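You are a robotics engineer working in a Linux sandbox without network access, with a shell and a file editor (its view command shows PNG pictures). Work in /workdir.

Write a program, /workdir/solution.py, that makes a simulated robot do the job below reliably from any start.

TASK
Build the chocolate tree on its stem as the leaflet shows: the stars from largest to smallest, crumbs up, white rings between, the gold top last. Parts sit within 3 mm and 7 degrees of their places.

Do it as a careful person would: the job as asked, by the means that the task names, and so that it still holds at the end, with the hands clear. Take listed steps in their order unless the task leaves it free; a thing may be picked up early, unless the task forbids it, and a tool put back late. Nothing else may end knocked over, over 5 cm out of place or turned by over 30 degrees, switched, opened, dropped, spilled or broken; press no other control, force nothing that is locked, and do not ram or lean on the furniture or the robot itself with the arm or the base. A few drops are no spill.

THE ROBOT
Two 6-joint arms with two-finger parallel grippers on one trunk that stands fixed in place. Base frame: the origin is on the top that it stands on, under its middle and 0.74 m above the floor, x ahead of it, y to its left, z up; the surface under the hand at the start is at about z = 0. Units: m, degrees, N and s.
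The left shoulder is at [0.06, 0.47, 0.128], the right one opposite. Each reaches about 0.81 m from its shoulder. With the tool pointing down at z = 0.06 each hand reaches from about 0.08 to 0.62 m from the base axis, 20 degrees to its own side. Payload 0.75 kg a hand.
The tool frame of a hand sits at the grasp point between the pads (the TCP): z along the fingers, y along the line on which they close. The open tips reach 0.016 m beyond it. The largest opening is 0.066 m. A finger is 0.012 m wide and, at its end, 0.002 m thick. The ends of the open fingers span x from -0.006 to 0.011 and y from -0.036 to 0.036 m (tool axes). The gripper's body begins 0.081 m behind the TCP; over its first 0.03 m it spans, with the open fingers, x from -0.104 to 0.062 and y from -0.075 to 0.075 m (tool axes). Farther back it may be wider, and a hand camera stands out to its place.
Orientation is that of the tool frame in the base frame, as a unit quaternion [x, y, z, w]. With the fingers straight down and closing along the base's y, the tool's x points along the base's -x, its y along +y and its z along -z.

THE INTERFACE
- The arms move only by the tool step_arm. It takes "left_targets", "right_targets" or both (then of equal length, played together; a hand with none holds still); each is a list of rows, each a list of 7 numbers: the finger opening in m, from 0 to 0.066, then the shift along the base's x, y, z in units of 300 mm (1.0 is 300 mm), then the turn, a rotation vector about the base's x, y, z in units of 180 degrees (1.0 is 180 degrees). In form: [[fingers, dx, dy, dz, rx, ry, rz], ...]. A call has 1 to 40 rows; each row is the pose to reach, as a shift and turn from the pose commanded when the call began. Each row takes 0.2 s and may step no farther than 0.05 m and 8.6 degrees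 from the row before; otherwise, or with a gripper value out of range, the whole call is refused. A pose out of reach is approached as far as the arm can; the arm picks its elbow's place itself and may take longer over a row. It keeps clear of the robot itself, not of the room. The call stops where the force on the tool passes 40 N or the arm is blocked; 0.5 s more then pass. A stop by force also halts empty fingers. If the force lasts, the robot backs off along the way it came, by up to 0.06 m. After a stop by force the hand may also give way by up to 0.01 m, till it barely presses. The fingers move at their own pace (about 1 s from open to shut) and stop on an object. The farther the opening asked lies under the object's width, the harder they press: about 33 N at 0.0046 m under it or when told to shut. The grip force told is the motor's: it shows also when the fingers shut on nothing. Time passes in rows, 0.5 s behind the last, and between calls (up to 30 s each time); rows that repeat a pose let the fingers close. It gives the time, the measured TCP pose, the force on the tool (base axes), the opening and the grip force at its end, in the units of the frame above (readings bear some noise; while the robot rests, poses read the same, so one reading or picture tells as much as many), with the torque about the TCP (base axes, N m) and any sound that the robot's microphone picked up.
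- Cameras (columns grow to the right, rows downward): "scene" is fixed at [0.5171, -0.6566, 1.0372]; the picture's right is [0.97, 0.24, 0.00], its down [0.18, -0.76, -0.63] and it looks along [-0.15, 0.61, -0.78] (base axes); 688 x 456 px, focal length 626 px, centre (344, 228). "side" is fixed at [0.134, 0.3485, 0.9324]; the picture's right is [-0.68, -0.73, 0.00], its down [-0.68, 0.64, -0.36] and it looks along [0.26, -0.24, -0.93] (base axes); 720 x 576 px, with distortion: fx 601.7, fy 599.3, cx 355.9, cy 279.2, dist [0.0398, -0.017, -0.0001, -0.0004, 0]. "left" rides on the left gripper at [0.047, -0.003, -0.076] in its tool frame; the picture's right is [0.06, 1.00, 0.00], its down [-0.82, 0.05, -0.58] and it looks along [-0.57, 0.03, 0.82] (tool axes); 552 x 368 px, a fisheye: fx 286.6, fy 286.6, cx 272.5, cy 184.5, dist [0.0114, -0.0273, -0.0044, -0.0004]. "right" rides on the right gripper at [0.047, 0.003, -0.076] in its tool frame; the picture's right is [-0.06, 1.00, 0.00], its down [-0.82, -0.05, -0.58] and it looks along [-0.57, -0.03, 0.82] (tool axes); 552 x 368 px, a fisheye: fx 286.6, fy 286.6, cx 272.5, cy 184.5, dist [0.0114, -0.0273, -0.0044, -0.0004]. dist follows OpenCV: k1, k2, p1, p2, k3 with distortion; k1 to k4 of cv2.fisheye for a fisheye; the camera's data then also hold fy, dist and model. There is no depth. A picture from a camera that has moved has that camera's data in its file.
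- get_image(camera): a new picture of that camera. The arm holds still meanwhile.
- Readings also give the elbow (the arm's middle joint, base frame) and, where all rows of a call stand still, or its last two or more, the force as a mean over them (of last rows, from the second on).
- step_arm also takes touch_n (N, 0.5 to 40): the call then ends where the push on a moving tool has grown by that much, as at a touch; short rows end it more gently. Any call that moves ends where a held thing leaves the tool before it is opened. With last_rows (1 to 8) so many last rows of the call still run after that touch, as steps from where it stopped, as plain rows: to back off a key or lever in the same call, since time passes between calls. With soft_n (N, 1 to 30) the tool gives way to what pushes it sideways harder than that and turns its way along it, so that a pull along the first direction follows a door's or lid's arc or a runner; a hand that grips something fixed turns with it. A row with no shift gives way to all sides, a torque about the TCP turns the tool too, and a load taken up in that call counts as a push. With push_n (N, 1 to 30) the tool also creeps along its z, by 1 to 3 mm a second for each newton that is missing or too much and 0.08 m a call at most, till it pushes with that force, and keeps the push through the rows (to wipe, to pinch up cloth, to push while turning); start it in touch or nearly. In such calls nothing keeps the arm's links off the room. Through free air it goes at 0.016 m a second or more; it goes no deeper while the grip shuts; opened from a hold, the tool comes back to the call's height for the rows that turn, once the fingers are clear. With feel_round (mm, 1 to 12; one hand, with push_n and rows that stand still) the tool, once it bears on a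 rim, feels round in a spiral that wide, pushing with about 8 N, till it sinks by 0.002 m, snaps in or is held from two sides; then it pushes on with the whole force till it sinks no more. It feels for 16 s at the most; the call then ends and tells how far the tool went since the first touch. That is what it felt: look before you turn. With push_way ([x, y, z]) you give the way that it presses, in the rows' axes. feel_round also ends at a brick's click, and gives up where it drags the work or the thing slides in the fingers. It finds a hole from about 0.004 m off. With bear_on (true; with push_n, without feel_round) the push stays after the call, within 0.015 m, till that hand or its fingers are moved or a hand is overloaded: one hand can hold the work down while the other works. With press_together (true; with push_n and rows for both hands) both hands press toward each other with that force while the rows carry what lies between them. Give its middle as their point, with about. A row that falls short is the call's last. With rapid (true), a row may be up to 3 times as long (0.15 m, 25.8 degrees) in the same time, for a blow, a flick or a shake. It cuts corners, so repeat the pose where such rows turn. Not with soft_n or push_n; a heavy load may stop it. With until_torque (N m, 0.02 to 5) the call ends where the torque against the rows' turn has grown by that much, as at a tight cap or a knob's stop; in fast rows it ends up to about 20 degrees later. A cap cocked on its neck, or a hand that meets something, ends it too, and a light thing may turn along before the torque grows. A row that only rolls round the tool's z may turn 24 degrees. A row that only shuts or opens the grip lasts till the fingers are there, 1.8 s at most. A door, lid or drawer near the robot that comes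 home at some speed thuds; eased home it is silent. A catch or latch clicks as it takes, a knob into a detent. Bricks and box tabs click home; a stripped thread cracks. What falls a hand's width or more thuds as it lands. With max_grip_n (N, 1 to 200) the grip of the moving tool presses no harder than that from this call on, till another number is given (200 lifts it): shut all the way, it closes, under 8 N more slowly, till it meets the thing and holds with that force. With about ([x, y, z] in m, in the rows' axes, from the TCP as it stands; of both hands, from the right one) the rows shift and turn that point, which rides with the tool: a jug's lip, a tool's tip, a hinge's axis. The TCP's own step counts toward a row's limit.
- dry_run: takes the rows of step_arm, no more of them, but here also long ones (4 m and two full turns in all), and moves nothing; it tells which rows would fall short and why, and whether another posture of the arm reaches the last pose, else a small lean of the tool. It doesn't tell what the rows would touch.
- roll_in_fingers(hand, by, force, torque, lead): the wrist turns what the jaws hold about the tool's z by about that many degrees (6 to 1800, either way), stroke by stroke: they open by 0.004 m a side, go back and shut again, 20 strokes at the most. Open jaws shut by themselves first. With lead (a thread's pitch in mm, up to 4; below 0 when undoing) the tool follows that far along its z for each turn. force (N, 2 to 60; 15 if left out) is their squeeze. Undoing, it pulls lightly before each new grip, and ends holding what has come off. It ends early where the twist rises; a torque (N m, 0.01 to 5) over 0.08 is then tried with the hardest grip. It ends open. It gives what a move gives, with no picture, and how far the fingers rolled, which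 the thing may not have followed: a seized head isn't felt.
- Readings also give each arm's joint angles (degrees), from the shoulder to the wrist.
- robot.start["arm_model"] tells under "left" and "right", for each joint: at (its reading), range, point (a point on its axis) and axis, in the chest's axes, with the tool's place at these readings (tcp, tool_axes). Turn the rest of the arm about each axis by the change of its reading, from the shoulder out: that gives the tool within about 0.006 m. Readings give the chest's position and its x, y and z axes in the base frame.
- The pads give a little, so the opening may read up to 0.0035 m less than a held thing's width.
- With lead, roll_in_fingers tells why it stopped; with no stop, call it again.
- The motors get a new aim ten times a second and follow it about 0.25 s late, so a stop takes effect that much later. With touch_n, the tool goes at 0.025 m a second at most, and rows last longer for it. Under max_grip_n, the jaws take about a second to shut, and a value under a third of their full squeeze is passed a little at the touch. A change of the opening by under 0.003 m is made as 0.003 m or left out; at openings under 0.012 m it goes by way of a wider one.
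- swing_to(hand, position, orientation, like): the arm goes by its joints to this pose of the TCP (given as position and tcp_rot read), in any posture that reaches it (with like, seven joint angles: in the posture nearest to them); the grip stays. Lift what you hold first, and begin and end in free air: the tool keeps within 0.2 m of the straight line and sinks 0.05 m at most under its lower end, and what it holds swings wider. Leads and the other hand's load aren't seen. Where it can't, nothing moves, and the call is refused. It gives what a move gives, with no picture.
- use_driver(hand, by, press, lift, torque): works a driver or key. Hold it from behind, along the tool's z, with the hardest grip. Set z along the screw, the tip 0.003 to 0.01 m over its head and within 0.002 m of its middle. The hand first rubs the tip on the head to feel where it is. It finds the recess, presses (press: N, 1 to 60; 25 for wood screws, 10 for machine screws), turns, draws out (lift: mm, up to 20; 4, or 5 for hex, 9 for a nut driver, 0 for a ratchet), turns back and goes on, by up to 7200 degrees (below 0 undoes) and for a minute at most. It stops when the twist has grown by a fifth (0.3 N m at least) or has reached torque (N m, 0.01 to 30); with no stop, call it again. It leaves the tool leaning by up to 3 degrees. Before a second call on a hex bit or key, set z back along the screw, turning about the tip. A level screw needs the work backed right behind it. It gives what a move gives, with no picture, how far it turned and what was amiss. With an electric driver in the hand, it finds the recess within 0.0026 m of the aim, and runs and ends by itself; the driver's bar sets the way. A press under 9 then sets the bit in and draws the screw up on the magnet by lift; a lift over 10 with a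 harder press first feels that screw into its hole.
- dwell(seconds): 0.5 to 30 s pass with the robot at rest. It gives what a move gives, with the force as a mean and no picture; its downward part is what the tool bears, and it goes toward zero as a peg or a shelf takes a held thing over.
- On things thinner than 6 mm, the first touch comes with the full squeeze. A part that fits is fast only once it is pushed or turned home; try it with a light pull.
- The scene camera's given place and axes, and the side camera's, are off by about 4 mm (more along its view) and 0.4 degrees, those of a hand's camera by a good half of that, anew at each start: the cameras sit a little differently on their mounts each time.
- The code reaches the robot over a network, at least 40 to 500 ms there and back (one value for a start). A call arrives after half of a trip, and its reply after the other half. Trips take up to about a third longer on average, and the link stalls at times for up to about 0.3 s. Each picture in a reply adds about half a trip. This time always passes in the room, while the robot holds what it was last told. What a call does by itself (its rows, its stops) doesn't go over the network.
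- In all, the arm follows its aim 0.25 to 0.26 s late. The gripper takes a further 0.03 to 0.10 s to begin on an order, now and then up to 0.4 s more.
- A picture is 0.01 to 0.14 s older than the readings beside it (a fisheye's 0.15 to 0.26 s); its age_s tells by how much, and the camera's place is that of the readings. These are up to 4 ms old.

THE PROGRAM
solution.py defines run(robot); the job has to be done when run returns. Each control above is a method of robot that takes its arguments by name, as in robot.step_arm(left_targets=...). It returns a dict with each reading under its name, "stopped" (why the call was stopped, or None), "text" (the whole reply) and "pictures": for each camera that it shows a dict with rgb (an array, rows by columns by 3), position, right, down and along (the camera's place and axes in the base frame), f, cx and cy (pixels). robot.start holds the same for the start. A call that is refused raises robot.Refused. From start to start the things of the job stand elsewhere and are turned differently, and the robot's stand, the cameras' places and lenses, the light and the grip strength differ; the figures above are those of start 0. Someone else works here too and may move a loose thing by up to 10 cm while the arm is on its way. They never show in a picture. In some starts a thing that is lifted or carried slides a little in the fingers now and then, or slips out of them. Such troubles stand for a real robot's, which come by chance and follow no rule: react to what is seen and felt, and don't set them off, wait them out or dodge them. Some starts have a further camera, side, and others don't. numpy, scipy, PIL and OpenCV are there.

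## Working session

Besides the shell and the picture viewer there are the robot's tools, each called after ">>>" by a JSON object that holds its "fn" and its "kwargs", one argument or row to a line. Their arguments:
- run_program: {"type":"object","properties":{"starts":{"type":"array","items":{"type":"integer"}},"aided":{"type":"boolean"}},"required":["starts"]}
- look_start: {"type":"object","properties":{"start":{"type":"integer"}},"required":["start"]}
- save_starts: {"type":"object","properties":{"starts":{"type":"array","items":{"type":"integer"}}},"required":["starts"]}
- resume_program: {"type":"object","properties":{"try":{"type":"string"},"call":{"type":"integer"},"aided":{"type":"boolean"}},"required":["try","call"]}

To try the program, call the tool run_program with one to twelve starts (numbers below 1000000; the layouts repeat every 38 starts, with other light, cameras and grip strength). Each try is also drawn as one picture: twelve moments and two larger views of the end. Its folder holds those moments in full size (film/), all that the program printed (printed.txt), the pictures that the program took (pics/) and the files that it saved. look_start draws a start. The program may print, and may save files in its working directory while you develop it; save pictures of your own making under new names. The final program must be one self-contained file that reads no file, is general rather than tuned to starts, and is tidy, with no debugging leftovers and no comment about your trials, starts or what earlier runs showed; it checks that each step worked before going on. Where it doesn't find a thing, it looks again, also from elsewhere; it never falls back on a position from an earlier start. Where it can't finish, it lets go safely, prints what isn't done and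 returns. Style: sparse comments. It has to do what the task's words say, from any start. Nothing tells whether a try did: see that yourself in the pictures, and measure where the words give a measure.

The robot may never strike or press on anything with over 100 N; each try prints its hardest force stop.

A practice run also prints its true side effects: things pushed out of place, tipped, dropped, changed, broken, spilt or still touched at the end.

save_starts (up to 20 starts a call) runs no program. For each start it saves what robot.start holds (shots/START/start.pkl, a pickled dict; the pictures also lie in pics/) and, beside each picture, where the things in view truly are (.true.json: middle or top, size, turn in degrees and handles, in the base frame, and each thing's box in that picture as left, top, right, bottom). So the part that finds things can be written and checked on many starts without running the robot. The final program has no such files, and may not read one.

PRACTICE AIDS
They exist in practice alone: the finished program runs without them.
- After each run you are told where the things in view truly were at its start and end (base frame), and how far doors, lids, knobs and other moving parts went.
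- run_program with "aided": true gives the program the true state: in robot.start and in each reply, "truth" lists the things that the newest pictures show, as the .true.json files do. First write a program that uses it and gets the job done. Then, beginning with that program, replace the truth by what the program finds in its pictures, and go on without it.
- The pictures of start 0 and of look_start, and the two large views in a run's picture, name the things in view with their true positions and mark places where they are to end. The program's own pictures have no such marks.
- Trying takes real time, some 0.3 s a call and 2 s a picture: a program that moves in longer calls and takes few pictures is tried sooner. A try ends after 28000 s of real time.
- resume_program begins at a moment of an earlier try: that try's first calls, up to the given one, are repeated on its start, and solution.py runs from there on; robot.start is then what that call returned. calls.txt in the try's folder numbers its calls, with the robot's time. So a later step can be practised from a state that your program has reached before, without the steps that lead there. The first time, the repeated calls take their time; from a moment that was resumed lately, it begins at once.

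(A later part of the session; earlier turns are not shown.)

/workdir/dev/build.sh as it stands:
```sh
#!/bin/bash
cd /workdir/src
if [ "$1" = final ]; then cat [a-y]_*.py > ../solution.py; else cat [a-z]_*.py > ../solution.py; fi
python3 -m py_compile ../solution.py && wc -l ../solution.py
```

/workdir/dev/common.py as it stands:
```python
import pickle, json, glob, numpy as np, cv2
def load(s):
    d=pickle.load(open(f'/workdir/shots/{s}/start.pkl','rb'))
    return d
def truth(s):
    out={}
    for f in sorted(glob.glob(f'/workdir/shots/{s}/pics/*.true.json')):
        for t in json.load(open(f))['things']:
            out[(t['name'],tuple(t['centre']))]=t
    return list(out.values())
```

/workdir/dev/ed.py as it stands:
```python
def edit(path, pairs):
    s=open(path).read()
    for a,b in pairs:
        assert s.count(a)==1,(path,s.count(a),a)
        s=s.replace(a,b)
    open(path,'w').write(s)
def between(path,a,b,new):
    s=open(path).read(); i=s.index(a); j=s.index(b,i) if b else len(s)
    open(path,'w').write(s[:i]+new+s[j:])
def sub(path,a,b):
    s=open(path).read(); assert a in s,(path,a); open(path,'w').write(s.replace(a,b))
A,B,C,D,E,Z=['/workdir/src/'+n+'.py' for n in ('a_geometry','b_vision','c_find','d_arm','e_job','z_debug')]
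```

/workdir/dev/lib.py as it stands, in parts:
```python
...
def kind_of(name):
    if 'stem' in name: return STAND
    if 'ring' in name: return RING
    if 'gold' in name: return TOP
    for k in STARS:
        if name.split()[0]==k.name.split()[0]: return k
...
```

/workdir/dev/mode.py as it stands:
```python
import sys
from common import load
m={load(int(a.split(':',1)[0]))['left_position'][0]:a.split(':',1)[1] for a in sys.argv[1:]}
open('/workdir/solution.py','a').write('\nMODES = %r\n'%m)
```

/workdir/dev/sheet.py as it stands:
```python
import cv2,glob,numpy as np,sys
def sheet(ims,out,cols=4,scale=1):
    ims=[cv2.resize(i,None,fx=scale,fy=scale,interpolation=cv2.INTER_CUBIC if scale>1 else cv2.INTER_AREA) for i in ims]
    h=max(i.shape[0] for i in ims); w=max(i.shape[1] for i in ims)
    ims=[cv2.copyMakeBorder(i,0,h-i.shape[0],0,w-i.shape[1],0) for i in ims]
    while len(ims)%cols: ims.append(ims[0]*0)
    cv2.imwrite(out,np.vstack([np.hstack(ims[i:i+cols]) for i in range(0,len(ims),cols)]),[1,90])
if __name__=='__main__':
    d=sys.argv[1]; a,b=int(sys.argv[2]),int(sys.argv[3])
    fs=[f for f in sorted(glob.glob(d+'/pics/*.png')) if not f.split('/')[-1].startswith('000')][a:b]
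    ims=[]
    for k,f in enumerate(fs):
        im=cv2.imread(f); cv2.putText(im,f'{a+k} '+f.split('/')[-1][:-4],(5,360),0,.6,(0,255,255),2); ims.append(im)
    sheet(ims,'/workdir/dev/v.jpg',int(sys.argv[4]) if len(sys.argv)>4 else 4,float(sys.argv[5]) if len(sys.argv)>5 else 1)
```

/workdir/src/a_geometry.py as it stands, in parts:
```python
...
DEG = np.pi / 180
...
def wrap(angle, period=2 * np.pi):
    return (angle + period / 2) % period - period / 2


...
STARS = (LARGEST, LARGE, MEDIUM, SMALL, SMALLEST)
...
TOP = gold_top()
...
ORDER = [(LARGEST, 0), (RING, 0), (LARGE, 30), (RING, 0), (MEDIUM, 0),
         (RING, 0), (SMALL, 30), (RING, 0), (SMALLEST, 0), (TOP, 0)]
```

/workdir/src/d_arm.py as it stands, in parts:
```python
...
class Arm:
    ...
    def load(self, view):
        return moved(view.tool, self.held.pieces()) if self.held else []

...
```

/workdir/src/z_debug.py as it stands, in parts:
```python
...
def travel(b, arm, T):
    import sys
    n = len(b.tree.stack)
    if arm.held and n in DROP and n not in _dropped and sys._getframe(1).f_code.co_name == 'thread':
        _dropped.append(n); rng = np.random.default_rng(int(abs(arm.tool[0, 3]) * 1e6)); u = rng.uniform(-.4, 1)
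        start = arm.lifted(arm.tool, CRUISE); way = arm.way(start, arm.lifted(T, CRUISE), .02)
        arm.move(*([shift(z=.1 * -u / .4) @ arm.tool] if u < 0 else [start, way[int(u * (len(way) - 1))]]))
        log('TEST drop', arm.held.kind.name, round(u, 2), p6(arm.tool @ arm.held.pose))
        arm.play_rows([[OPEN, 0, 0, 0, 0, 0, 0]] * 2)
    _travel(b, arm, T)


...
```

```bash
cd /workdir/dev && python3 - <<'E'
from ed import *
edit(Z,[("u = rng.uniform(-.4, 1)","u = rng.uniform(-.4, .12)")])
E
./build.sh && python3 mode.py '2:DROP=(1,4,9)' '3:DROP=(0,3,9)' '4:DROP=(2,5,8)' '6:DROP=(4,7,9)' '9:DROP=(1,6,9)' '10:DROP=(3,8,9)' '11:DROP=(0,5,6)' '16:DROP=(2,7,9)' '18:DROP=(1,3,8)' '21:DROP=(4,5,9)' '22:DROP=(6,7,9)' && cp -r ../src src_017
```

```text
1637 ../solution.py
```

>>> {"fn": "run_program", "kwargs": {
  "starts": [28,2,3,4,6,9,10,11,16,18,21,22],
  "aided": true
}}

```text
start 28: the program ran to its end; ended at 1227 s after 591 calls; force stops 0; side effects: none; picture: runs/017_start28/film.png
truly, at the start (base frame, m): chocolate tree stem middle [0.332, 0.092, 0.073], turned -87.0 degrees; largest chocolate star middle [0.165, 0.183, 0.006], turned -93.0 degrees; white chocolate ring middle [0.268, 0.219, 0.006], turned -56.0 degrees; large chocolate star middle [0.143, -0.011, 0.006], turned -113.0 degrees; white chocolate ring middle [0.4, -0.031, 0.006], turned 148.0 degrees; medium chocolate star middle [0.152, 0.341, 0.006], turned -27.0 degrees; white chocolate ring middle [0.399, 0.282, 0.006], turned -42.0 degrees; small chocolate star middle [0.305, -0.153, 0.006], turned 95.0 degrees; white chocolate ring middle [0.347, -0.021, 0.006], turned -106.0 degrees; smallest chocolate star middle [0.392, 0.433, 0.006], turned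 -27.0 degrees; gold tree top middle [0.411, -0.207, 0.026], turned -62.0 degrees; tree leaflet middle [0.602, 0.084, 0.133], turned -73.0 degrees
truly, at the end (base frame, m): chocolate tree stem middle [0.332, 0.092, 0.073], turned -87.0 degrees; largest chocolate star middle [0.332, 0.092, 0.036], turned -27.0 degrees; white chocolate ring middle [0.332, 0.091, 0.047], turned -62.0 degrees; large chocolate star middle [0.332, 0.092, 0.059], turned -57.0 degrees; white chocolate ring middle [0.332, 0.092, 0.093], turned -120.0 degrees; medium chocolate star middle [0.333, 0.092, 0.081], turned 33.0 degrees; white chocolate ring middle [0.332, 0.092, 0.07], turned 72.0 degrees; small chocolate star middle [0.332, 0.092, 0.104], turned -177.0 degrees; white chocolate ring middle [0.332, 0.091, 0.116], turned -72.0 degrees; smallest chocolate star middle [0.332, 0.092, 0.127], turned -27.0 degrees; gold tree top middle [0.332, 0.092, 0.158], turned -87.0 degrees
stack 10 t 1226.7 troubles None

start 2: the program ran to its end; ended at 1338 s after 643 calls; force stops 0; side effects: none; picture: runs/017_start2/film.png
truly, at the start (base frame, m): chocolate tree stem middle [0.16, -0.004, 0.073], turned -79.0 degrees; largest chocolate star middle [0.131, 0.156, 0.006], turned -85.0 degrees; white chocolate ring middle [0.244, 0.151, 0.006], turned -95.0 degrees; large chocolate star middle [0.184, -0.165, 0.006], turned -70.0 degrees; white chocolate ring middle [0.311, -0.047, 0.006], turned -109.0 degrees; medium chocolate star middle [0.165, 0.301, 0.006], turned -43.0 degrees; white chocolate ring middle [0.302, 0.084, 0.006], turned 11.0 degrees; small chocolate star middle [0.191, -0.288, 0.006], turned -62.0 degrees; white chocolate ring middle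 [0.278, -0.243, 0.006], turned -67.0 degrees; smallest chocolate star middle [0.306, 0.275, 0.006], turned -79.0 degrees; gold tree top middle [0.301, -0.305, 0.026], turned -63.0 degrees; tree leaflet middle [0.463, -0.024, 0.133], turned -85.0 degrees
truly, at the end (base frame, m): chocolate tree stem middle [0.209, -0.036, 0.073], turned -80.0 degrees; largest chocolate star middle [0.208, -0.036, 0.036], turned -80.0 degrees; white chocolate ring middle [0.209, -0.037, 0.07], turned 5.0 degrees; large chocolate star middle [0.209, -0.037, 0.059], turned -50.0 degrees; white chocolate ring middle [0.208, -0.037, 0.116], turned -88.0 degrees; medium chocolate star middle [0.209, -0.037, 0.081], turned -80.0 degrees; white chocolate ring middle [0.209, -0.037, 0.093], turned -29.0 degrees; small chocolate star middle [0.209, -0.037, 0.104], turned -51.0 degrees; white chocolate ring middle [0.209, -0.037, 0.047], turned -66.0 degrees; smallest chocolate star middle [0.209, -0.037, 0.127], turned 40.0 degrees; gold tree top middle [0.209, -0.036, 0.158], turned -79.0 degrees; cereal bowl middle [0.56, 0.51, 0.034], turned -90.0 degrees; pie dish middle [0.51, -0.53, 0.023], turned -90.0 degrees; tree leaflet middle [0.463, -0.024, 0.133], turned -85.0 degrees
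stack 10 t 1337.7 troubles ['the white ring slipped out of the fingers', 'the medium star slipped out of the fingers', 'the gold top slipped out of the fingers']

start 3: the program ran to its end; ended at 1341 s after 656 calls; force stops 0; side effects: none; picture: runs/017_start3/film.png
truly, at the start (base frame, m): chocolate tree stem middle [0.219, -0.019, 0.073], turned -99.0 degrees; largest chocolate star middle [0.239, 0.133, 0.006], turned -94.0 degrees; white chocolate ring middle [0.344, 0.134, 0.006], turned 146.0 degrees; large chocolate star middle [0.236, -0.179, 0.006], turned -91.0 degrees; white chocolate ring middle [0.351, -0.067, 0.006], turned -64.0 degrees; medium chocolate star middle [0.161, 0.297, 0.006], turned -80.0 degrees; white chocolate ring middle [0.325, 0.205, 0.006], turned -107.0 degrees; small chocolate star middle [0.103, -0.314, 0.006], turned -65.0 degrees; white chocolate ring middle [0.378, -0.187, 0.006], turned -111.0 degrees; smallest chocolate star middle [0.279, 0.337, 0.006], turned -92.0 degrees; gold tree top middle [0.303, -0.31, 0.026], turned -110.0 degrees; tree leaflet middle [0.494, 0.07, 0.133], turned -87.0 degrees
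truly, at the end (base frame, m): chocolate tree stem middle [0.22, -0.023, 0.073], turned -99.0 degrees; largest chocolate star middle [0.22, -0.024, 0.036], turned -159.0 degrees; white chocolate ring middle [0.22, -0.023, 0.116], turned 112.0 degrees; large chocolate star middle [0.219, -0.023, 0.059], turned -69.0 degrees; white chocolate ring middle [0.219, -0.023, 0.047], turned -106.0 degrees; medium chocolate star middle [0.22, -0.024, 0.081], turned 140.0 degrees; white chocolate ring middle [0.219, -0.023, 0.07], turned -103.0 degrees; small chocolate star middle [0.22, -0.023, 0.104], turned -10.0 degrees; white chocolate ring middle [0.22, -0.023, 0.093], turned -130.0 degrees; smallest chocolate star middle [0.22, -0.023, 0.127], turned -38.0 degrees; gold tree top middle [0.22, -0.023, 0.158], turned 81.0 degrees
stack 10 t 1341.2 troubles ['the largest star slipped out of the fingers', 'the white ring slipped out of the fingers', 'the left arm stopped: stopped in row 6 (left hand): the held thing lef', 'the gold top slipped out of the fingers']

start 4: the program ran to its end; ended at 1568 s after 725 calls; force stops 0; side effects: none; picture: runs/017_start4/film.png
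truly, at the start (base frame, m): chocolate tree stem middle [0.261, -0.062, 0.073], turned -98.0 degrees; largest chocolate star middle [0.17, 0.103, 0.006], turned -89.0 degrees; white chocolate ring middle [0.399, -0.045, 0.006], turned -99.0 degrees; large chocolate star middle [0.231, -0.224, 0.006], turned -53.0 degrees; white chocolate ring middle [0.389, -0.195, 0.006], turned -97.0 degrees; medium chocolate star middle [0.3, 0.155, 0.006], turned -84.0 degrees; white chocolate ring middle [0.383, 0.166, 0.006], turned -55.0 degrees; small chocolate star middle [0.236, -0.369, 0.006], turned -63.0 degrees; white chocolate ring middle [0.379, -0.268, 0.006], turned -64.0 degrees; smallest chocolate star middle [0.414, 0.258, 0.006], turned -160.0 degrees; gold tree top middle [0.338, -0.354, 0.026], turned 166.0 degrees; tree leaflet middle [0.584, -0.167, 0.133], turned -77.0 degrees
truly, at the end (base frame, m): chocolate tree stem middle [0.261, -0.062, 0.073], turned -98.0 degrees; largest chocolate star middle [0.261, -0.062, 0.036], turned -157.0 degrees; white chocolate ring middle [0.261, -0.062, 0.116], turned -80.0 degrees; large chocolate star middle [0.261, -0.062, 0.059], turned -7.0 degrees; white chocolate ring middle [0.261, -0.062, 0.07], turned -74.0 degrees; medium chocolate star middle [0.261, -0.062, 0.081], turned -158.0 degrees; white chocolate ring middle [0.261, -0.062, 0.093], turned -73.0 degrees; small chocolate star middle [0.261, -0.062, 0.104], turned -8.0 degrees; white chocolate ring middle [0.261, -0.061, 0.047], turned -44.0 degrees; smallest chocolate star middle [0.261, -0.062, 0.127], turned -158.0 degrees; gold tree top middle [0.261, -0.062, 0.158], turned -97.0 degrees; tree leaflet middle [0.584, -0.167, 0.133], turned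 -77.0 degrees
stack 10 t 1567.5 troubles ['the largest star does not go down the stem', 'the large star slipped out of the fingers', 'the white ring slipped out of the fingers', 'the smallest star slipped out of the fingers']

start 6: the program ran to its end; ended at 1457 s after 713 calls; force stops 0; side effects: none; picture: runs/017_start6/film.png
truly, at the start (base frame, m): chocolate tree stem middle [0.237, 0.098, 0.073], turned -83.0 degrees; largest chocolate star middle [0.209, 0.262, 0.006], turned -91.0 degrees; white chocolate ring middle [0.405, 0.203, 0.006], turned 15.0 degrees; large chocolate star middle [0.197, -0.065, 0.006], turned -70.0 degrees; white chocolate ring middle [0.296, -0.023, 0.006], turned -114.0 degrees; medium chocolate star middle [0.213, 0.405, 0.006], turned -74.0 degrees; white chocolate ring middle [0.39, 0.262, 0.006], turned -121.0 degrees; small chocolate star middle [0.172, -0.209, 0.006], turned 161.0 degrees; white chocolate ring middle [0.305, -0.078, 0.006], turned -95.0 degrees; smallest chocolate star middle [0.325, 0.417, 0.006], turned -126.0 degrees; gold tree top middle [0.445, -0.12, 0.026], turned 104.0 degrees; tree leaflet middle [0.611, 0.099, 0.133], turned -91.0 degrees; pie dish middle [0.56, -0.43, 0.023], turned -90.0 degrees
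truly, at the end (base frame, m): chocolate tree stem middle [0.237, 0.097, 0.073], turned -83.0 degrees; largest chocolate star middle [0.237, 0.097, 0.036], turned -142.0 degrees; white chocolate ring middle [0.237, 0.097, 0.047], turned -11.0 degrees; large chocolate star middle [0.237, 0.098, 0.059], turned 7.0 degrees; white chocolate ring middle [0.238, 0.097, 0.093], turned -97.0 degrees; medium chocolate star middle [0.237, 0.097, 0.081], turned 37.0 degrees; white chocolate ring middle [0.237, 0.097, 0.07], turned -143.0 degrees; small chocolate star middle [0.237, 0.098, 0.104], turned -172.0 degrees; white chocolate ring middle [0.237, 0.097, 0.116], turned -63.0 degrees; smallest chocolate star middle [0.237, 0.097, 0.127], turned 157.0 degrees; gold tree top middle [0.237, 0.097, 0.158], turned 97.0 degrees; pie dish middle [0.56, -0.43, 0.023], turned -90.0 degrees
stack 10 t 1457.0 troubles ['the large star is no longer in its place', 'the medium star slipped out of the fingers', 'the white ring slipped out of the fingers', 'the gold top slipped out of the fingers']

start 9: the program ran to its end; ended at 1557 s after 758 calls; force stops 0; side effects: none; picture: runs/017_start9/film.png
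truly, at the start (base frame, m): chocolate tree stem middle [0.267, -0.008, 0.073], turned -91.0 degrees; largest chocolate star middle [0.189, 0.136, 0.006], turned -92.0 degrees; white chocolate ring middle [0.374, 0.025, 0.006], turned -57.0 degrees; large chocolate star middle [0.203, -0.154, 0.006], turned -100.0 degrees; white chocolate ring middle [0.333, -0.118, 0.006], turned -100.0 degrees; medium chocolate star middle [0.214, 0.264, 0.006], turned -76.0 degrees; white chocolate ring middle [0.308, 0.12, 0.006], turned -98.0 degrees; small chocolate star middle [0.098, -0.301, 0.006], turned -23.0 degrees; white chocolate ring middle [0.368, -0.197, 0.006], turned -110.0 degrees; smallest chocolate star middle [0.334, 0.316, 0.006], turned -30.0 degrees; gold tree top middle [0.372, -0.259, 0.026], turned 161.0 degrees; tree leaflet middle [0.532, 0.1, 0.133], turned -89.0 degrees; pie dish middle [0.56, -0.53, 0.023], turned -90.0 degrees
truly, at the end (base frame, m): chocolate tree stem middle [0.269, -0.013, 0.073], turned -91.0 degrees; largest chocolate star middle [0.269, -0.013, 0.036], turned -90.0 degrees; white chocolate ring middle [0.269, -0.013, 0.116], turned -110.0 degrees; large chocolate star middle [0.268, -0.013, 0.059], turned -61.0 degrees; white chocolate ring middle [0.269, -0.013, 0.07], turned -114.0 degrees; medium chocolate star middle [0.269, -0.013, 0.081], turned -92.0 degrees; white chocolate ring middle [0.269, -0.013, 0.093], turned -122.0 degrees; small chocolate star middle [0.269, -0.013, 0.104], turned -122.0 degrees; white chocolate ring middle [0.269, -0.013, 0.047], turned -176.0 degrees; smallest chocolate star middle [0.269, -0.013, 0.127], turned -92.0 degrees; gold tree top middle [0.269, -0.013, 0.158], turned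 -92.0 degrees
stack 10 t 1556.5 troubles ['the white ring slipped out of the fingers', 'the right arm stopped: stopped in row 6 (right hand): the held thing l', 'the small star slipped out of the fingers', 'the smallest star is no longer in its place', 'the gold top slipped out of the fingers']

start 10: the program ran to its end; ended at 1581 s after 730 calls; force stops 0; side effects: none; picture: runs/017_start10/film.png
truly, at the start (base frame, m): chocolate tree stem middle [0.277, 0.132, 0.073], turned -86.0 degrees; largest chocolate star middle [0.231, 0.28, 0.006], turned 97.0 degrees; white chocolate ring middle [0.333, 0.232, 0.006], turned -90.0 degrees; large chocolate star middle [0.208, -0.038, 0.006], turned -46.0 degrees; white chocolate ring middle [0.407, 0.14, 0.006], turned 24.0 degrees; medium chocolate star middle [0.254, 0.41, 0.006], turned -82.0 degrees; white chocolate ring middle [0.386, 0.209, 0.006], turned 43.0 degrees; small chocolate star middle [0.209, -0.18, 0.006], turned 111.0 degrees; white chocolate ring middle [0.354, -0.073, 0.006], turned -87.0 degrees; smallest chocolate star middle [0.377, 0.399, 0.006], turned -69.0 degrees; gold tree top middle [0.324, -0.014, 0.026], turned -103.0 degrees; tree leaflet middle [0.579, 0.149, 0.133], turned -84.0 degrees
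truly, at the end (base frame, m): chocolate tree stem middle [0.199, 0.138, 0.073], turned -87.0 degrees; largest chocolate star middle [0.199, 0.138, 0.036], turned 33.0 degrees; white chocolate ring middle [0.199, 0.138, 0.07], turned -72.0 degrees; large chocolate star middle [0.199, 0.138, 0.059], turned -57.0 degrees; white chocolate ring middle [0.199, 0.137, 0.093], turned 15.0 degrees; medium chocolate star middle [0.199, 0.137, 0.081], turned -147.0 degrees; white chocolate ring middle [0.199, 0.138, 0.047], turned 12.0 degrees; small chocolate star middle [0.199, 0.138, 0.104], turned 64.0 degrees; white chocolate ring middle [0.199, 0.137, 0.116], turned -37.0 degrees; smallest chocolate star middle [0.199, 0.138, 0.127], turned 33.0 degrees; gold tree top middle [0.199, 0.137, 0.158], turned -87.0 degrees
stack 10 t 1580.4 troubles ['the white ring slipped out of the fingers', 'the smallest star slipped out of the fingers', 'the gold top slipped out of the fingers']

start 11: the program ran to its end; ended at 1205 s after 615 calls; force stops 0; side effects: none; picture: runs/017_start11/film.png
truly, at the start (base frame, m): chocolate tree stem middle [0.2, -0.007, 0.073], turned -95.0 degrees; largest chocolate star middle [0.115, 0.16, 0.006], turned -168.0 degrees; white chocolate ring middle [0.332, 0.109, 0.006], turned -40.0 degrees; large chocolate star middle [0.159, -0.148, 0.006], turned -86.0 degrees; white chocolate ring middle [0.341, -0.049, 0.006], turned -56.0 degrees; medium chocolate star middle [0.165, 0.314, 0.006], turned -59.0 degrees; white chocolate ring middle [0.254, 0.204, 0.006], turned -88.0 degrees; small chocolate star middle [0.104, -0.277, 0.006], turned -125.0 degrees; white chocolate ring middle [0.311, -0.124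, 0.006], turned -152.0 degrees; smallest chocolate star middle [0.318, 0.272, 0.006], turned -48.0 degrees; gold tree top middle [0.238, -0.252, 0.026], turned 43.0 degrees; tree leaflet middle [0.503, 0.05, 0.133], turned -81.0 degrees
truly, at the end (base frame, m): chocolate tree stem middle [0.201, -0.008, 0.073], turned -95.0 degrees; largest chocolate star middle [0.201, -0.008, 0.036], turned -153.0 degrees; white chocolate ring middle [0.201, -0.008, 0.093], turned 5.0 degrees; large chocolate star middle [0.2, -0.008, 0.059], turned -124.0 degrees; white chocolate ring middle [0.201, -0.008, 0.047], turned -49.0 degrees; medium chocolate star middle [0.2, -0.009, 0.081], turned -35.0 degrees; white chocolate ring middle [0.201, -0.008, 0.116], turned -149.0 degrees; small chocolate star middle [0.201, -0.008, 0.104], turned -124.0 degrees; white chocolate ring middle [0.201, -0.008, 0.07], turned -167.0 degrees; smallest chocolate star middle [0.201, -0.008, 0.127], turned -95.0 degrees; gold tree top middle [0.2, -0.008, 0.158], turned 86.0 degrees; cereal bowl middle [0.56, 0.51, 0.034], turned -90.0 degrees; pie dish middle [0.51, -0.53, 0.023], turned -90.0 degrees
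stack 10 t 1204.9 troubles ['the largest star slipped out of the fingers', 'the white ring slipped out of the fingers', 'the small star slipped out of the fingers']

start 16: the program ran to its end; ended at 1605 s after 683 calls; force stops 0; side effects: none; picture: runs/017_start16/film.png
truly, at the start (base frame, m): chocolate tree stem middle [0.285, 0.04, 0.073], turned -92.0 degrees; largest chocolate star middle [0.222, 0.187, 0.006], turned -86.0 degrees; white chocolate ring middle [0.42, 0.075, 0.006], turned -119.0 degrees; large chocolate star middle [0.204, -0.118, 0.006], turned -100.0 degrees; white chocolate ring middle [0.316, -0.082, 0.006], turned 122.0 degrees; medium chocolate star middle [0.202, 0.322, 0.006], turned -32.0 degrees; white chocolate ring middle [0.377, 0.2, 0.006], turned 100.0 degrees; small chocolate star middle [0.177, -0.281, 0.006], turned -68.0 degrees; white chocolate ring middle [0.319, -0.196, 0.006], turned -121.0 degrees; smallest chocolate star middle [0.349, 0.311, 0.006], turned 130.0 degrees; gold tree top middle [0.277, -0.253, 0.026], turned 111.0 degrees; tree leaflet middle [0.581, 0.002, 0.133], turned -96.0 degrees; pie dish middle [0.56, -0.48, 0.023], turned -90.0 degrees
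truly, at the end (base frame, m): chocolate tree stem middle [0.285, 0.041, 0.073], turned -92.0 degrees; largest chocolate star middle [0.285, 0.042, 0.036], turned -152.0 degrees; white chocolate ring middle [0.285, 0.041, 0.07], turned -129.0 degrees; large chocolate star middle [0.285, 0.042, 0.059], turned -61.0 degrees; white chocolate ring middle [0.285, 0.041, 0.093], turned 146.0 degrees; medium chocolate star middle [0.285, 0.042, 0.081], turned -149.0 degrees; white chocolate ring middle [0.285, 0.041, 0.047], turned 101.0 degrees; small chocolate star middle [0.285, 0.041, 0.104], turned -121.0 degrees; white chocolate ring middle [0.285, 0.042, 0.116], turned -147.0 degrees; smallest chocolate star middle [0.285, 0.041, 0.127], turned 88.0 degrees; gold tree top middle [0.285, 0.041, 0.158], turned 88.0 degrees; pie dish middle [0.56, -0.48, 0.023], turned -90.0 degrees
stack 10 t 1605.0 troubles ['the left arm stopped: stopped in row 6 (left hand): the held thing lef', 'the large star slipped out of the fingers', 'the white ring slipped out of the fingers', 'the gold top slipped out of the fingers']

start 18: the program ran to its end; ended at 1520 s after 666 calls; force stops 0; side effects: none; picture: runs/017_start18/film.png
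truly, at the start (base frame, m): chocolate tree stem middle [0.32, 0.099, 0.073], turned -87.0 degrees; largest chocolate star middle [0.16, 0.181, 0.006], turned -77.0 degrees; white chocolate ring middle [0.324, 0.23, 0.006], turned 140.0 degrees; large chocolate star middle [0.164, -0.008, 0.006], turned -126.0 degrees; white chocolate ring middle [0.424, 0.013, 0.006], turned -116.0 degrees; medium chocolate star middle [0.197, 0.323, 0.006], turned 69.0 degrees; white chocolate ring middle [0.477, 0.194, 0.006], turned -79.0 degrees; small chocolate star middle [0.234, -0.139, 0.006], turned -45.0 degrees; white chocolate ring middle [0.336, -0.1, 0.006], turned -93.0 degrees; smallest chocolate star middle [0.466, 0.335, 0.006], turned -87.0 degrees; gold tree top middle [0.301, -0.234, 0.026], turned -106.0 degrees; tree leaflet middle [0.631, 0.083, 0.133], turned -87.0 degrees
truly, at the end (base frame, m): chocolate tree stem middle [0.32, 0.099, 0.073], turned -87.0 degrees; largest chocolate star middle [0.32, 0.1, 0.036], turned -28.0 degrees; white chocolate ring middle [0.32, 0.099, 0.047], turned 106.0 degrees; large chocolate star middle [0.32, 0.099, 0.059], turned -56.0 degrees; white chocolate ring middle [0.32, 0.099, 0.116], turned -103.0 degrees; medium chocolate star middle [0.32, 0.099, 0.081], turned 93.0 degrees; white chocolate ring middle [0.32, 0.099, 0.07], turned -67.0 degrees; small chocolate star middle [0.32, 0.1, 0.104], turned -117.0 degrees; white chocolate ring middle [0.32, 0.099, 0.093], turned -61.0 degrees; smallest chocolate star middle [0.32, 0.099, 0.127], turned 153.0 degrees; gold tree top middle [0.32, 0.099, 0.158], turned -87.0 degrees
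stack 10 t 1520.0 troubles ['the white ring slipped out of the fingers', 'the white ring slipped out of the fingers', 'the small star is no longer in its place', 'the smallest star slipped out of the fingers']

start 21: the program ran to its end; ended at 1700 s after 791 calls; force stops 0; side effects: none; picture: runs/017_start21/film.png
truly, at the start (base frame, m): chocolate tree stem middle [0.33, 0.09, 0.073], turned -88.0 degrees; largest chocolate star middle [0.267, 0.259, 0.006], turned -88.0 degrees; white chocolate ring middle [0.381, 0.211, 0.006], turned -171.0 degrees; large chocolate star middle [0.195, -0.058, 0.006], turned -75.0 degrees; white chocolate ring middle [0.3, -0.141, 0.006], turned 166.0 degrees; medium chocolate star middle [0.214, 0.425, 0.006], turned -66.0 degrees; white chocolate ring middle [0.448, 0.29, 0.006], turned -72.0 degrees; small chocolate star middle [0.31, -0.216, 0.006], turned -83.0 degrees; white chocolate ring middle [0.366, -0.102, 0.006], turned -110.0 degrees; smallest chocolate star middle [0.418, 0.398, 0.006], turned -66.0 degrees; gold tree top middle [0.491, -0.205, 0.026], turned -17.0 degrees; tree leaflet middle [0.607, 0.087, 0.133], turned -82.0 degrees
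truly, at the end (base frame, m): chocolate tree stem middle [0.332, 0.087, 0.073], turned -88.0 degrees; largest chocolate star middle [0.332, 0.087, 0.036], turned -91.0 degrees; white chocolate ring middle [0.331, 0.087, 0.047], turned -151.0 degrees; large chocolate star middle [0.331, 0.087, 0.059], turned -58.0 degrees; white chocolate ring middle [0.332, 0.087, 0.07], turned -162.0 degrees; medium chocolate star middle [0.332, 0.087, 0.081], turned 153.0 degrees; white chocolate ring middle [0.331, 0.087, 0.116], turned -118.0 degrees; small chocolate star middle [0.332, 0.088, 0.104], turned -58.0 degrees; white chocolate ring middle [0.332, 0.087, 0.093], turned -53.0 degrees; smallest chocolate star middle [0.331, 0.087, 0.127], turned -88.0 degrees; gold tree top middle [0.331, 0.087, 0.158], turned 92.0 degrees
stack 10 t 1699.7 troubles ['the left arm stopped: stopped in row 6 (left hand): the held thing lef', 'the left arm stopped: stopped in row 6 (left hand): the held thing lef', 'the white ring slipped out of the fingers', 'the smallest star is no longer in its place', 'the gold top slipped out of the fingers']

start 22: the program ran to its end; ended at 1365 s after 626 calls; force stops 0; side effects: none; picture: runs/017_start22/film.png
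truly, at the start (base frame, m): chocolate tree stem middle [0.225, 0.035, 0.073], turned -90.0 degrees; largest chocolate star middle [0.143, 0.186, 0.006], turned -80.0 degrees; white chocolate ring middle [0.277, 0.183, 0.006], turned -90.0 degrees; large chocolate star middle [0.174, -0.118, 0.006], turned -60.0 degrees; white chocolate ring middle [0.292, -0.066, 0.006], turned 154.0 degrees; medium chocolate star middle [0.156, 0.331, 0.006], turned -78.0 degrees; white chocolate ring middle [0.308, 0.254, 0.006], turned -86.0 degrees; small chocolate star middle [0.194, -0.279, 0.006], turned -71.0 degrees; white chocolate ring middle [0.303, -0.13, 0.006], turned -89.0 degrees; smallest chocolate star middle [0.368, 0.319, 0.006], turned 114.0 degrees; gold tree top middle [0.305, -0.245, 0.026], turned -86.0 degrees; tree leaflet middle [0.527, -0.036, 0.133], turned -99.0 degrees; pie dish middle [0.51, -0.48, 0.023], turned -90.0 degrees
truly, at the end (base frame, m): chocolate tree stem middle [0.225, 0.036, 0.073], turned -90.0 degrees; largest chocolate star middle [0.226, 0.037, 0.036], turned -92.0 degrees; white chocolate ring middle [0.225, 0.036, 0.047], turned -97.0 degrees; large chocolate star middle [0.225, 0.036, 0.059], turned -60.0 degrees; white chocolate ring middle [0.226, 0.036, 0.116], turned 145.0 degrees; medium chocolate star middle [0.225, 0.036, 0.081], turned 150.0 degrees; white chocolate ring middle [0.225, 0.036, 0.07], turned -114.0 degrees; small chocolate star middle [0.225, 0.036, 0.104], turned 60.0 degrees; white chocolate ring middle [0.226, 0.036, 0.093], turned -98.0 degrees; smallest chocolate star middle [0.225, 0.036, 0.127], turned 30.0 degrees; gold tree top middle [0.225, 0.037, 0.158], turned -90.0 degrees;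 pie dish middle [0.51, -0.48, 0.023], turned -90.0 degrees; cereal bowl middle [0.56, 0.56, 0.034], turned -90.0 degrees
stack 10 t 1364.7 troubles ['the small star slipped out of the fingers', 'the white ring slipped out of the fingers', 'the gold top slipped out of the fingers']
```

```bash
cd /workdir/dev && cat > chk.py <<'E'
from lib import *
import sys
for d in sorted(glob.glob(f'/workdir/runs/{sys.argv[1]}_start*')):
    views,_=pickle.load(open(d+'/log.pkl','rb')); last={}
    for v in views:
        for t in v['truth'] or []:
            if 'ring' not in t['name']: last[t['name']]=t
    st=last['chocolate tree stem']
    print(d[-11:],[(k.name[:8],round(wrap(t['yaw']-st['yaw']-dict(ORDER)[k],k.period/DEG)),t['tilt']) for n,t in last.items() if (k:=kind_of(n)) in STARS+(TOP,)])
E
python3 chk.py 016 | grep -vE "^$" | awk '/, [1-9][0-9]*\)/'; echo; python3 chk.py 017; cd ..; grep -B26 -A6 "does not go down" runs/017_start4/log.txt | cut -c1-170
```

```text
017_start10 [('largest ', 0, 0), ('large st', 0, 0), ('medium s', 0, 0), ('small st', 1, 0), ('smallest', 0, 0), ('gold top', 0, 0)]
017_start11 [('largest ', 2, 0), ('large st', 1, 0), ('medium s', 0, 0), ('small st', 1, 0), ('smallest', 0, 0), ('gold top', 1, 0)]
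017_start16 [('largest ', 0, 0), ('large st', 1, 0), ('medium s', 3, 0), ('small st', 1, 0), ('smallest', 0, 0), ('gold top', 0, 0)]
017_start18 [('largest ', -1, 0), ('large st', 1, 0), ('medium s', 0, 0), ('small st', 0, 0), ('smallest', 0, 0), ('gold top', 0, 0)]
/017_start2 [('largest ', 0, 0), ('large st', 0, 0), ('medium s', 0, 0), ('small st', -1, 0), ('smallest', 0, 0), ('gold top', 1, 0)]
017_start21 [('largest ', -3, 0), ('large st', 0, 0), ('medium s', 1, 0), ('small st', 0, 0), ('smallest', 0, 0), ('gold top', 0, 0)]
017_start22 [('largest ', -2, 0), ('large st', 0, 0), ('medium s', 0, 0), ('small st', 0, 0), ('smallest', 0, 0), ('gold top', 0, 0)]
017_start28 [('largest ', 0, 0), ('large st', 0, 0), ('medium s', 0, 0), ('small st', 0, 0), ('smallest', 0, 0), ('gold top', 0, 0)]
/017_start3 [('largest ', 0, 0), ('large st', 0, 0), ('medium s', -1, 0), ('small st', -1, 0), ('smallest', 1, 0), ('gold top', 0, 0)]
/017_start4 [('largest ', 1, 0), ('large st', 1, 0), ('medium s', 0, 0), ('small st', 0, 0), ('smallest', 0, 0), ('gold top', 1, 0)]
/017_start6 [('largest ', 1, 0), ('large st', 0, 0), ('medium s', 0, 0), ('small st', 1, 0), ('smallest', 0, 0), ('gold top', 0, 0)]
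/017_start9 [('largest ', 1, 0), ('large st', 0, 0), ('medium s', -1, 0), ('small st', -1, 0), ('smallest', -1, 0), ('gold top', -1, 0)]
  212    settle [-2.2  0.8  0.5  0.1 -0.2  0. ]
  212    #22 take_hold c1 n301 s0.91 [ 0.3 -0.4 -0.7 -0.  -0.1 -0.1]
  218    settle [-0.5 -1.1 -1.8 -0.1  0.   0.2]
  218    #23 take_hold c1 n295 s0.93 [ 0.   0.1 -0.4 -0.1 -0.1 -0.1]
  220    grip 0.028 0.0281 0.1 [-0.2 -0.8 -2.7 -0.4  0.1 -0.2]
  222    sink True 2 [-1.6 -1.2  0. ] F [ -3.5 -12.6   1.8]
  224    grip 0.0 0.0151 24.1 [ 0.3  0.4  0.2  0.1  0.1 -0.1]
  226    #24 see_held c1 n97 s1.00 [-1.5  0.8  0.2  0.3  0.  -0.7]
  226  held off nominal [ 2.  -0.9  1.3 -0.3 -1.4 -1. ]
  230 TRUTH largest chocolate star [263. -61. 211.] -97.0 1
  233    #25 see_tree c2 n224 s0.97 [ 0.4  0.2 -1.3 -0.4  0.1  0.2]
  233    #25 see_held c1 n89 s1.00 [-0.  -0.  -0.  -0.   0.   0.1]
  233   part in tree [-12.7   0.4 188.7  -0.8  -1.3  -0.6] F [0.7 0.7 3.8]
  235 TRUTH largest chocolate star [260. -62. 163.] -98.0 1
  241    settle [-0.4  0.5  1.2 -0.3  0.3  0. ]
  241    #26 see_tree c2 n214 s0.95 [-0.2  0.3  0.7  0.1  0.   0. ]
  241    #26 see_held c1 n82 s1.00 [ 0.   0.1 -0.  -0.  -0.   0.1]
  241   part in tree [  0.2   0.5 154.2   0.2   0.5   0.2] F [1.4 0.2 4.5]
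  242    sink True 1 [-1.  -0.   2.5] F [0.6 1.4 4.9]
  242    #27 see_tree c2 n257 s0.99 [ 0.1  0.3 -0.   0.2  0.1 -0.1]
  242    #27 see_held c1 n78 s0.95 [ 0.   0.1 -0.  -0.  -0.   0. ]
  242   part in tree [  0.1   1.2 143.5   0.    0.6   0.5] F [0.6 1.4 4.9]
  246    sink True 2 [ 0.4 -0.2  2.8] F [ 0.9 -0.1  5.3]
  246    #28 see_tree c2 n251 s0.95 [0.1 0.4 0.1 0.2 0.1 0. ]
  246    #28 see_held c1 n71 s0.34 [-0.1 -0.   0.1  0.  -0.   0.1]
  246   part in tree [  0.9   0.5 118.7   0.2  -6.5   1.4] F [ 0.9 -0.1  5.3]
  246 TROUBLE call 94 the largest star does not go down the stem
  248    grip 0.066 0.0661 0.2 [ 0.  0.  0. -0.  0. -0.]
  252 TRUTH largest chocolate star [262. -59. 221.] -96.0 5
  256 TRUTH largest chocolate star [ 258. -311.  305.] -90.0 13
  258 TRUTH largest chocolate star [ 252. -322.  275.] -90.0 15
  295 TRUTH largest chocolate star [ 258. -206.  283.] -90.0 15
  300 TRUTH largest chocolate star [257. -97. 281.] -90.0 16
```

```bash
cd /workdir; for f in runs/017_*/log.txt; do echo == $f; grep -E "TEST drop|TROUBLE|FALLEN|STRAIGHTEN|REPLAN" $f | sed -E 's/ +/ /g' | cut -c1-110; done
```

```text
== runs/017_start10/log.txt
 605 TEST drop white ring -0.13 [333.8 229.4 62.7 1.2 1. -39.4]
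 613 TROUBLE call 268 the white ring slipped out of the fingers
 1170 TEST drop smallest star -0.31 [380.5 395.8 106.6 -0.3 1.5 -69.1]
 1180 TROUBLE call 550 the smallest star slipped out of the fingers
 1261 REPLAN True [383.8 436.7 1.8 0.1 -0.1 29.7]
 1261 PLAN call 584 smallest star left 0.046 tilt -32 cost 5.5 [383.8 436.7] [ 348.3 112.7 46.5 -109. 25.7 -10
 1425 TEST drop gold top -0.39 [323.2 -17.8 129.7 1. 0.5 76.2]
 1440 TROUBLE call 662 the gold top slipped out of the fingers
== runs/017_start11/log.txt
 194 TEST drop largest star -0.23 [119.1 156.5 76.3 -1.4 0.2 70.5]
 202 TROUBLE call 77 the largest star slipped out of the fingers
 638 TEST drop white ring 0.12 [253.3 188. 206. 0.1 0.2 -61.5]
 646 TROUBLE call 331 the white ring slipped out of the fingers
 796 TEST drop small star -0.06 [ 100.1 -283.5 48.2 0.2 -0.4 53.9]
 806 TROUBLE call 414 the small star slipped out of the fingers
 922 PLAN call 476 white ring left 0.028 tilt -22 cost 4.7 [197.4 200.9] [ 328.8 -130.1 5.6 -67.6 7.7 -96.5] F
== runs/017_start16/log.txt
 236 TROUBLE call 76 the left arm stopped: stopped in row 6 (left hand): the held thing left the tool; the com
 501 TEST drop large star -0.12 [ 201.9 -121.2 59.6 -0.6 0.5 81.4]
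 511 TROUBLE call 200 the large star slipped out of the fingers
 1098 TEST drop white ring -0.26 [129.8 0.8 90.3 2.1 0.1 -50.6]
 1107 TROUBLE call 465 the white ring slipped out of the fingers
 1436 TEST drop gold top 0.08 [132.7 -3.6 213.1 0.4 -0.3 -90.4]
 1446 TROUBLE call 616 the gold top slipped out of the fingers
== runs/017_start18/log.txt
 308 TEST drop white ring -0.29 [325.2 231.4 102.8 1.3 1.2 -60.5]
 316 TROUBLE call 122 the white ring slipped out of the fingers
 573 TEST drop white ring -0.07 [478.6 196.7 43.4 1.3 1.4 -99.8]
 583 TROUBLE call 246 the white ring slipped out of the fingers
 967 TROUBLE call 419 the small star is no longer in its place
 1224 TEST drop smallest star -0.28 [467. 332.5 99.1 0. 0.5 32.2]
 1234 TROUBLE call 539 the smallest star slipped out of the fingers
== runs/017_start2/log.txt
 413 TEST drop white ring -0.0 [ 276.4 -245.9 34. -0.9 0.9 99.7]
 423 TROUBLE call 171 the white ring slipped out of the fingers
 734 TEST drop medium star -0.04 [161.3 308.7 45.2 1.7 0.3 17.6]
 746 TROUBLE call 342 the medium star slipped out of the fingers
 1189 TEST drop gold top 0.12 [ 297.5 -291.8 204.7 0. 0.2 117.6]
 1198 TROUBLE call 573 the gold top slipped out of the fingers
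== runs/017_start21/log.txt
 566 TROUBLE call 261 the left arm stopped: stopped in row 6 (left hand): the held thing left the tool; the co
 646 REPLAN True [200. 397.1 -0.4 -0.2 -0.2 9.6]
 646 PLAN call 295 medium star left 0.016 tilt -32 cost 5.6 [200. 397.1] [ 94.7 90.7 44.1 -62.4 102.5 -148.7] 
 680 TROUBLE call 307 the left arm stopped: stopped in row 6 (left hand): the held thing left the tool; the co
 762 REPLAN True [196.4 399.4 0.1 -0.1 -0.1 9.3]
 762 PLAN call 341 medium star left 0.016 tilt -32 cost 5.6 [196.4 399.4] [ 94.7 90.7 44.1 -62.4 102.5 -148.7]
 998 TEST drop white ring 0.01 [192.8 1.7 210.1 0.8 0.4 -69.9]
 1006 TROUBLE call 448 the white ring slipped out of the fingers
 1332 TROUBLE call 613 the smallest star is no longer in its place
 1550 TEST drop gold top -0.01 [131.3 3.8 25.1 1.6 0.2 -89.7]
 1559 TROUBLE call 721 the gold top slipped out of the fingers
== runs/017_start22/log.txt
 694 TEST drop small star -0.26 [ 189.7 -281.9 98. -0.6 -0. 50. ]
 703 TROUBLE call 322 the small star slipped out of the fingers
 881 TEST drop white ring -0.32 [289.2 -66.9 107.7 -0.6 0.9 79.9]
 889 TROUBLE call 409 the white ring slipped out of the fingers
 954 PLAN call 439 white ring right 0.028 tilt 2 cost 10.1 [286.9 -62.3] [349.1 127.6 4.2 43.7 5.2 96.7] FALLE
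 1209 TEST drop gold top -0.14 [ 298.9 -245.2 64.7 -0.5 0.7 95.8]
 1219 TROUBLE call 558 the gold top slipped out of the fingers
== runs/017_start28/log.txt
== runs/017_start3/log.txt
 202 TEST drop largest star -0.1 [235.7 133.2 41.3 -1.7 0.8 87.2]
 210 TROUBLE call 78 the largest star slipped out of the fingers
 519 TEST drop white ring -0.09 [321. 214.7 52.4 0.7 0.9 -59.7]
 528 TROUBLE call 248 the white ring slipped out of the fingers
 682 TROUBLE call 326 the left arm stopped: stopped in row 6 (left hand): the held thing left the tool; the co
 1107 TEST drop gold top 0.01 [ 309.2 -303. 200.2 -1.3 1.2 71.2]
 1116 TROUBLE call 553 the gold top slipped out of the fingers
 1175 PLAN call 583 gold top right 0.023 tilt -32 cost 7.8 [ 503.3 -359.4] [217.6 165.6 23.4 52. -71. 36.2] FA
 1256 REPLAN False [209.1 158.1 0. -0.2 -0.2 126. ]
== runs/017_start4/log.txt
 246 TROUBLE call 94 the largest star does not go down the stem
 598 TEST drop large star -0.21 [ 223.9 -228.8 84.7 -0.8 0.8 66.6]
 606 TROUBLE call 267 the large star slipped out of the fingers
 938 TEST drop white ring -0.13 [391.6 -46.2 56.7 -1.5 1.8 100.2]
 946 TROUBLE call 442 the white ring slipped out of the fingers
 1208 PLAN call 565 white ring right 0.028 tilt 2 cost 8.8 [371.8 -60.5] [ 116.7 -116.4 4.2 20.9 -38.7 28.4] F
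 1244 REPLAN False [373.5 -57.4 -1.7 0.1 -0. 34.7]
 1342 TEST drop smallest star -0.11 [405. 260.4 54.8 -0.5 0.1 -40.3]
 1352 TROUBLE call 623 the smallest star slipped out of the fingers
== runs/017_start6/log.txt
 329 TROUBLE call 146 the large star is no longer in its place
 551 TEST drop medium star -0.2 [ 214.7 404.1 83.9 0.1 1.1 -134.9]
 560 TROUBLE call 268 the medium star slipped out of the fingers
 958 TEST drop white ring -0.11 [170.3 -33.3 49.9 1.9 0.3 -51.5]
 966 TROUBLE call 476 the white ring slipped out of the fingers
 1252 TEST drop gold top 0.1 [131.9 9.9 210.7 0.3 0.3 -90.1]
 1259 TROUBLE call 621 the gold top slipped out of the fingers
 1314 PLAN call 649 gold top right 0.023 tilt -24 cost 8.9 [262. -47.2] [385.6 70. 21.9 73.4 31.8 113.5] FALLE
== runs/017_start9/log.txt
 301 TEST drop white ring -0.04 [ 360.7 -207.2 38.1 -1.1 1.3 60.6]
 310 TROUBLE call 129 the white ring slipped out of the fingers
 490 TROUBLE call 218 the right arm stopped: stopped in row 6 (right hand): the held thing left the tool; the 
 861 TEST drop small star 0.02 [ 95.7 -300.1 199.7 0.3 0.2 95. ]
 870 TROUBLE call 429 the small star slipped out of the fingers
 1089 REPLAN False [318.4 330.3 -0.9 -0. -0.1 32.7]
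 1096 TROUBLE call 541 the smallest star is no longer in its place
 1260 TEST drop gold top -0.3 [ 368.8 -266.8 103.8 -1. 1.6 -20.5]
 1272 TROUBLE call 630 the gold top slipped out of the fingers
 1405 PLAN call 691 gold top right 0.023 tilt -32 cost 7.1 [ 230.1 -425. ] [279. 162.9 23.4 27. -83.8 17.8] FA
 1485 REPLAN False [262.8 161.2 -0.5 -0.1 -0.1 106.3]
```

```bash
cd /workdir; cat runs/01[4567]_*/log.txt | grep -B2 "held off nominal" | grep see_held | awk '{print $6}' | sort | uniq -c | head -12;  cat runs/01[67]_*/log.txt | grep see_held | awk '{print substr($6,1,4)}' | sort | uniq -c; grep -B3 "held off nominal" runs/01[67]_*/log.txt | grep -A3 -E "see_held.* s0\.[0-6]" | cut -c1-150
```

```text
      1 s0.59
      1 s0.62
      1 s0.68
      2 s0.71
      1 s0.75
      1 s0.77
      3 s0.78
      2 s0.79
      1 s0.80
      1 s0.82
      2 s0.83
      4 s0.84
      1 s0.2
      1 s0.3
      4 s0.4
      7 s0.5
     25 s0.6
     54 s0.7
    173 s0.8
    899 s0.9
    539 s1.0
runs/016_start50/log.txt-  702    #80 see_held c1 n71 s0.59 [-0.4 -0.6 -0.3 -0.1 -0.   0.3]
runs/016_start50/log.txt:  702  held off nominal [ 0.5  0.1 -1.1 -0.2 -0.   0.1]
--
runs/016_start50/log.txt-  778    grip 0.0 0.0265 25.5 [ 0.  -0.4 -0.5 -0.  -0.  -0. ]
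```

```bash
cd /workdir; ls src dev runs | head -120; wc -l src/*.py; cat dev/build.sh
```

```text
dev:
an1.py
an2.pkl
an2.py
an3.py
an4.py
an5.py
an6.pkl
an6.py
an7.py
an8.py
base.py
build.sh
chk.py
common.py
cr.py
desc.py
e1.py
e2.py
e3.py
e4.py
ed.py
exp1.py
leaf.py
lib.py
mode.py
o0.txt
o1.txt
o2.txt
q1.py
q2.py
q3.py
q4.py
q5.py
q6.py
q7.py
q8.py
r1.pkl
r2.pkl
reg.py
rel.py
sc.py
sheet.py
sheet_hand.jpg
sheet_scene_0.jpg
sheet_scene_1.jpg
sheet_scene_2.jpg
sheet_scene_3.jpg
sheet_side_0.jpg
sheet_side_1.jpg
sheet_side_2.jpg
sheet_side_3.jpg
show.py
show2.py
slides.py
src_008
src_011
src_014
src_015
src_016
src_017
t1.py
t10.py
t11.py
t12.py
t13.py
t14.py
t15.py
t16.py
t17.py
t18.py
t19.py
t2.py
t20.py
t3.py
t4.py
t5.py
t6.py
t7.py
t8.py
t9.py
v.jpg
v.png
v0.jpg
vis0.py
yaws.py

runs:
002_start1
004_start0
005_start0
006_start0
007_start15
007_start3
007_start37
008_start2
008_start3
009_start2
009_start3
009_start4
009_start5
009_start6
009_start7
009_start8
009_start9
010_start2
010_start5
010_start8
011_start10
011_start11
011_start12
011_start13
011_start14
011_start16
011_start17
011_start18
011_start3
011_start4
011_start6
011_start7
  225 src/a_geometry.py
  163 src/b_vision.py
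  224 src/c_find.py
  240 src/d_arm.py
  590 src/e_job.py
  195 src/z_debug.py
 1637 total
#!/bin/bash
cd /workdir/src
if [ "$1" = final ]; then cat [a-y]_*.py > ../solution.py; else cat [a-z]_*.py > ../solution.py; fi
python3 -m py_compile ../solution.py && wc -l ../solution.py
```

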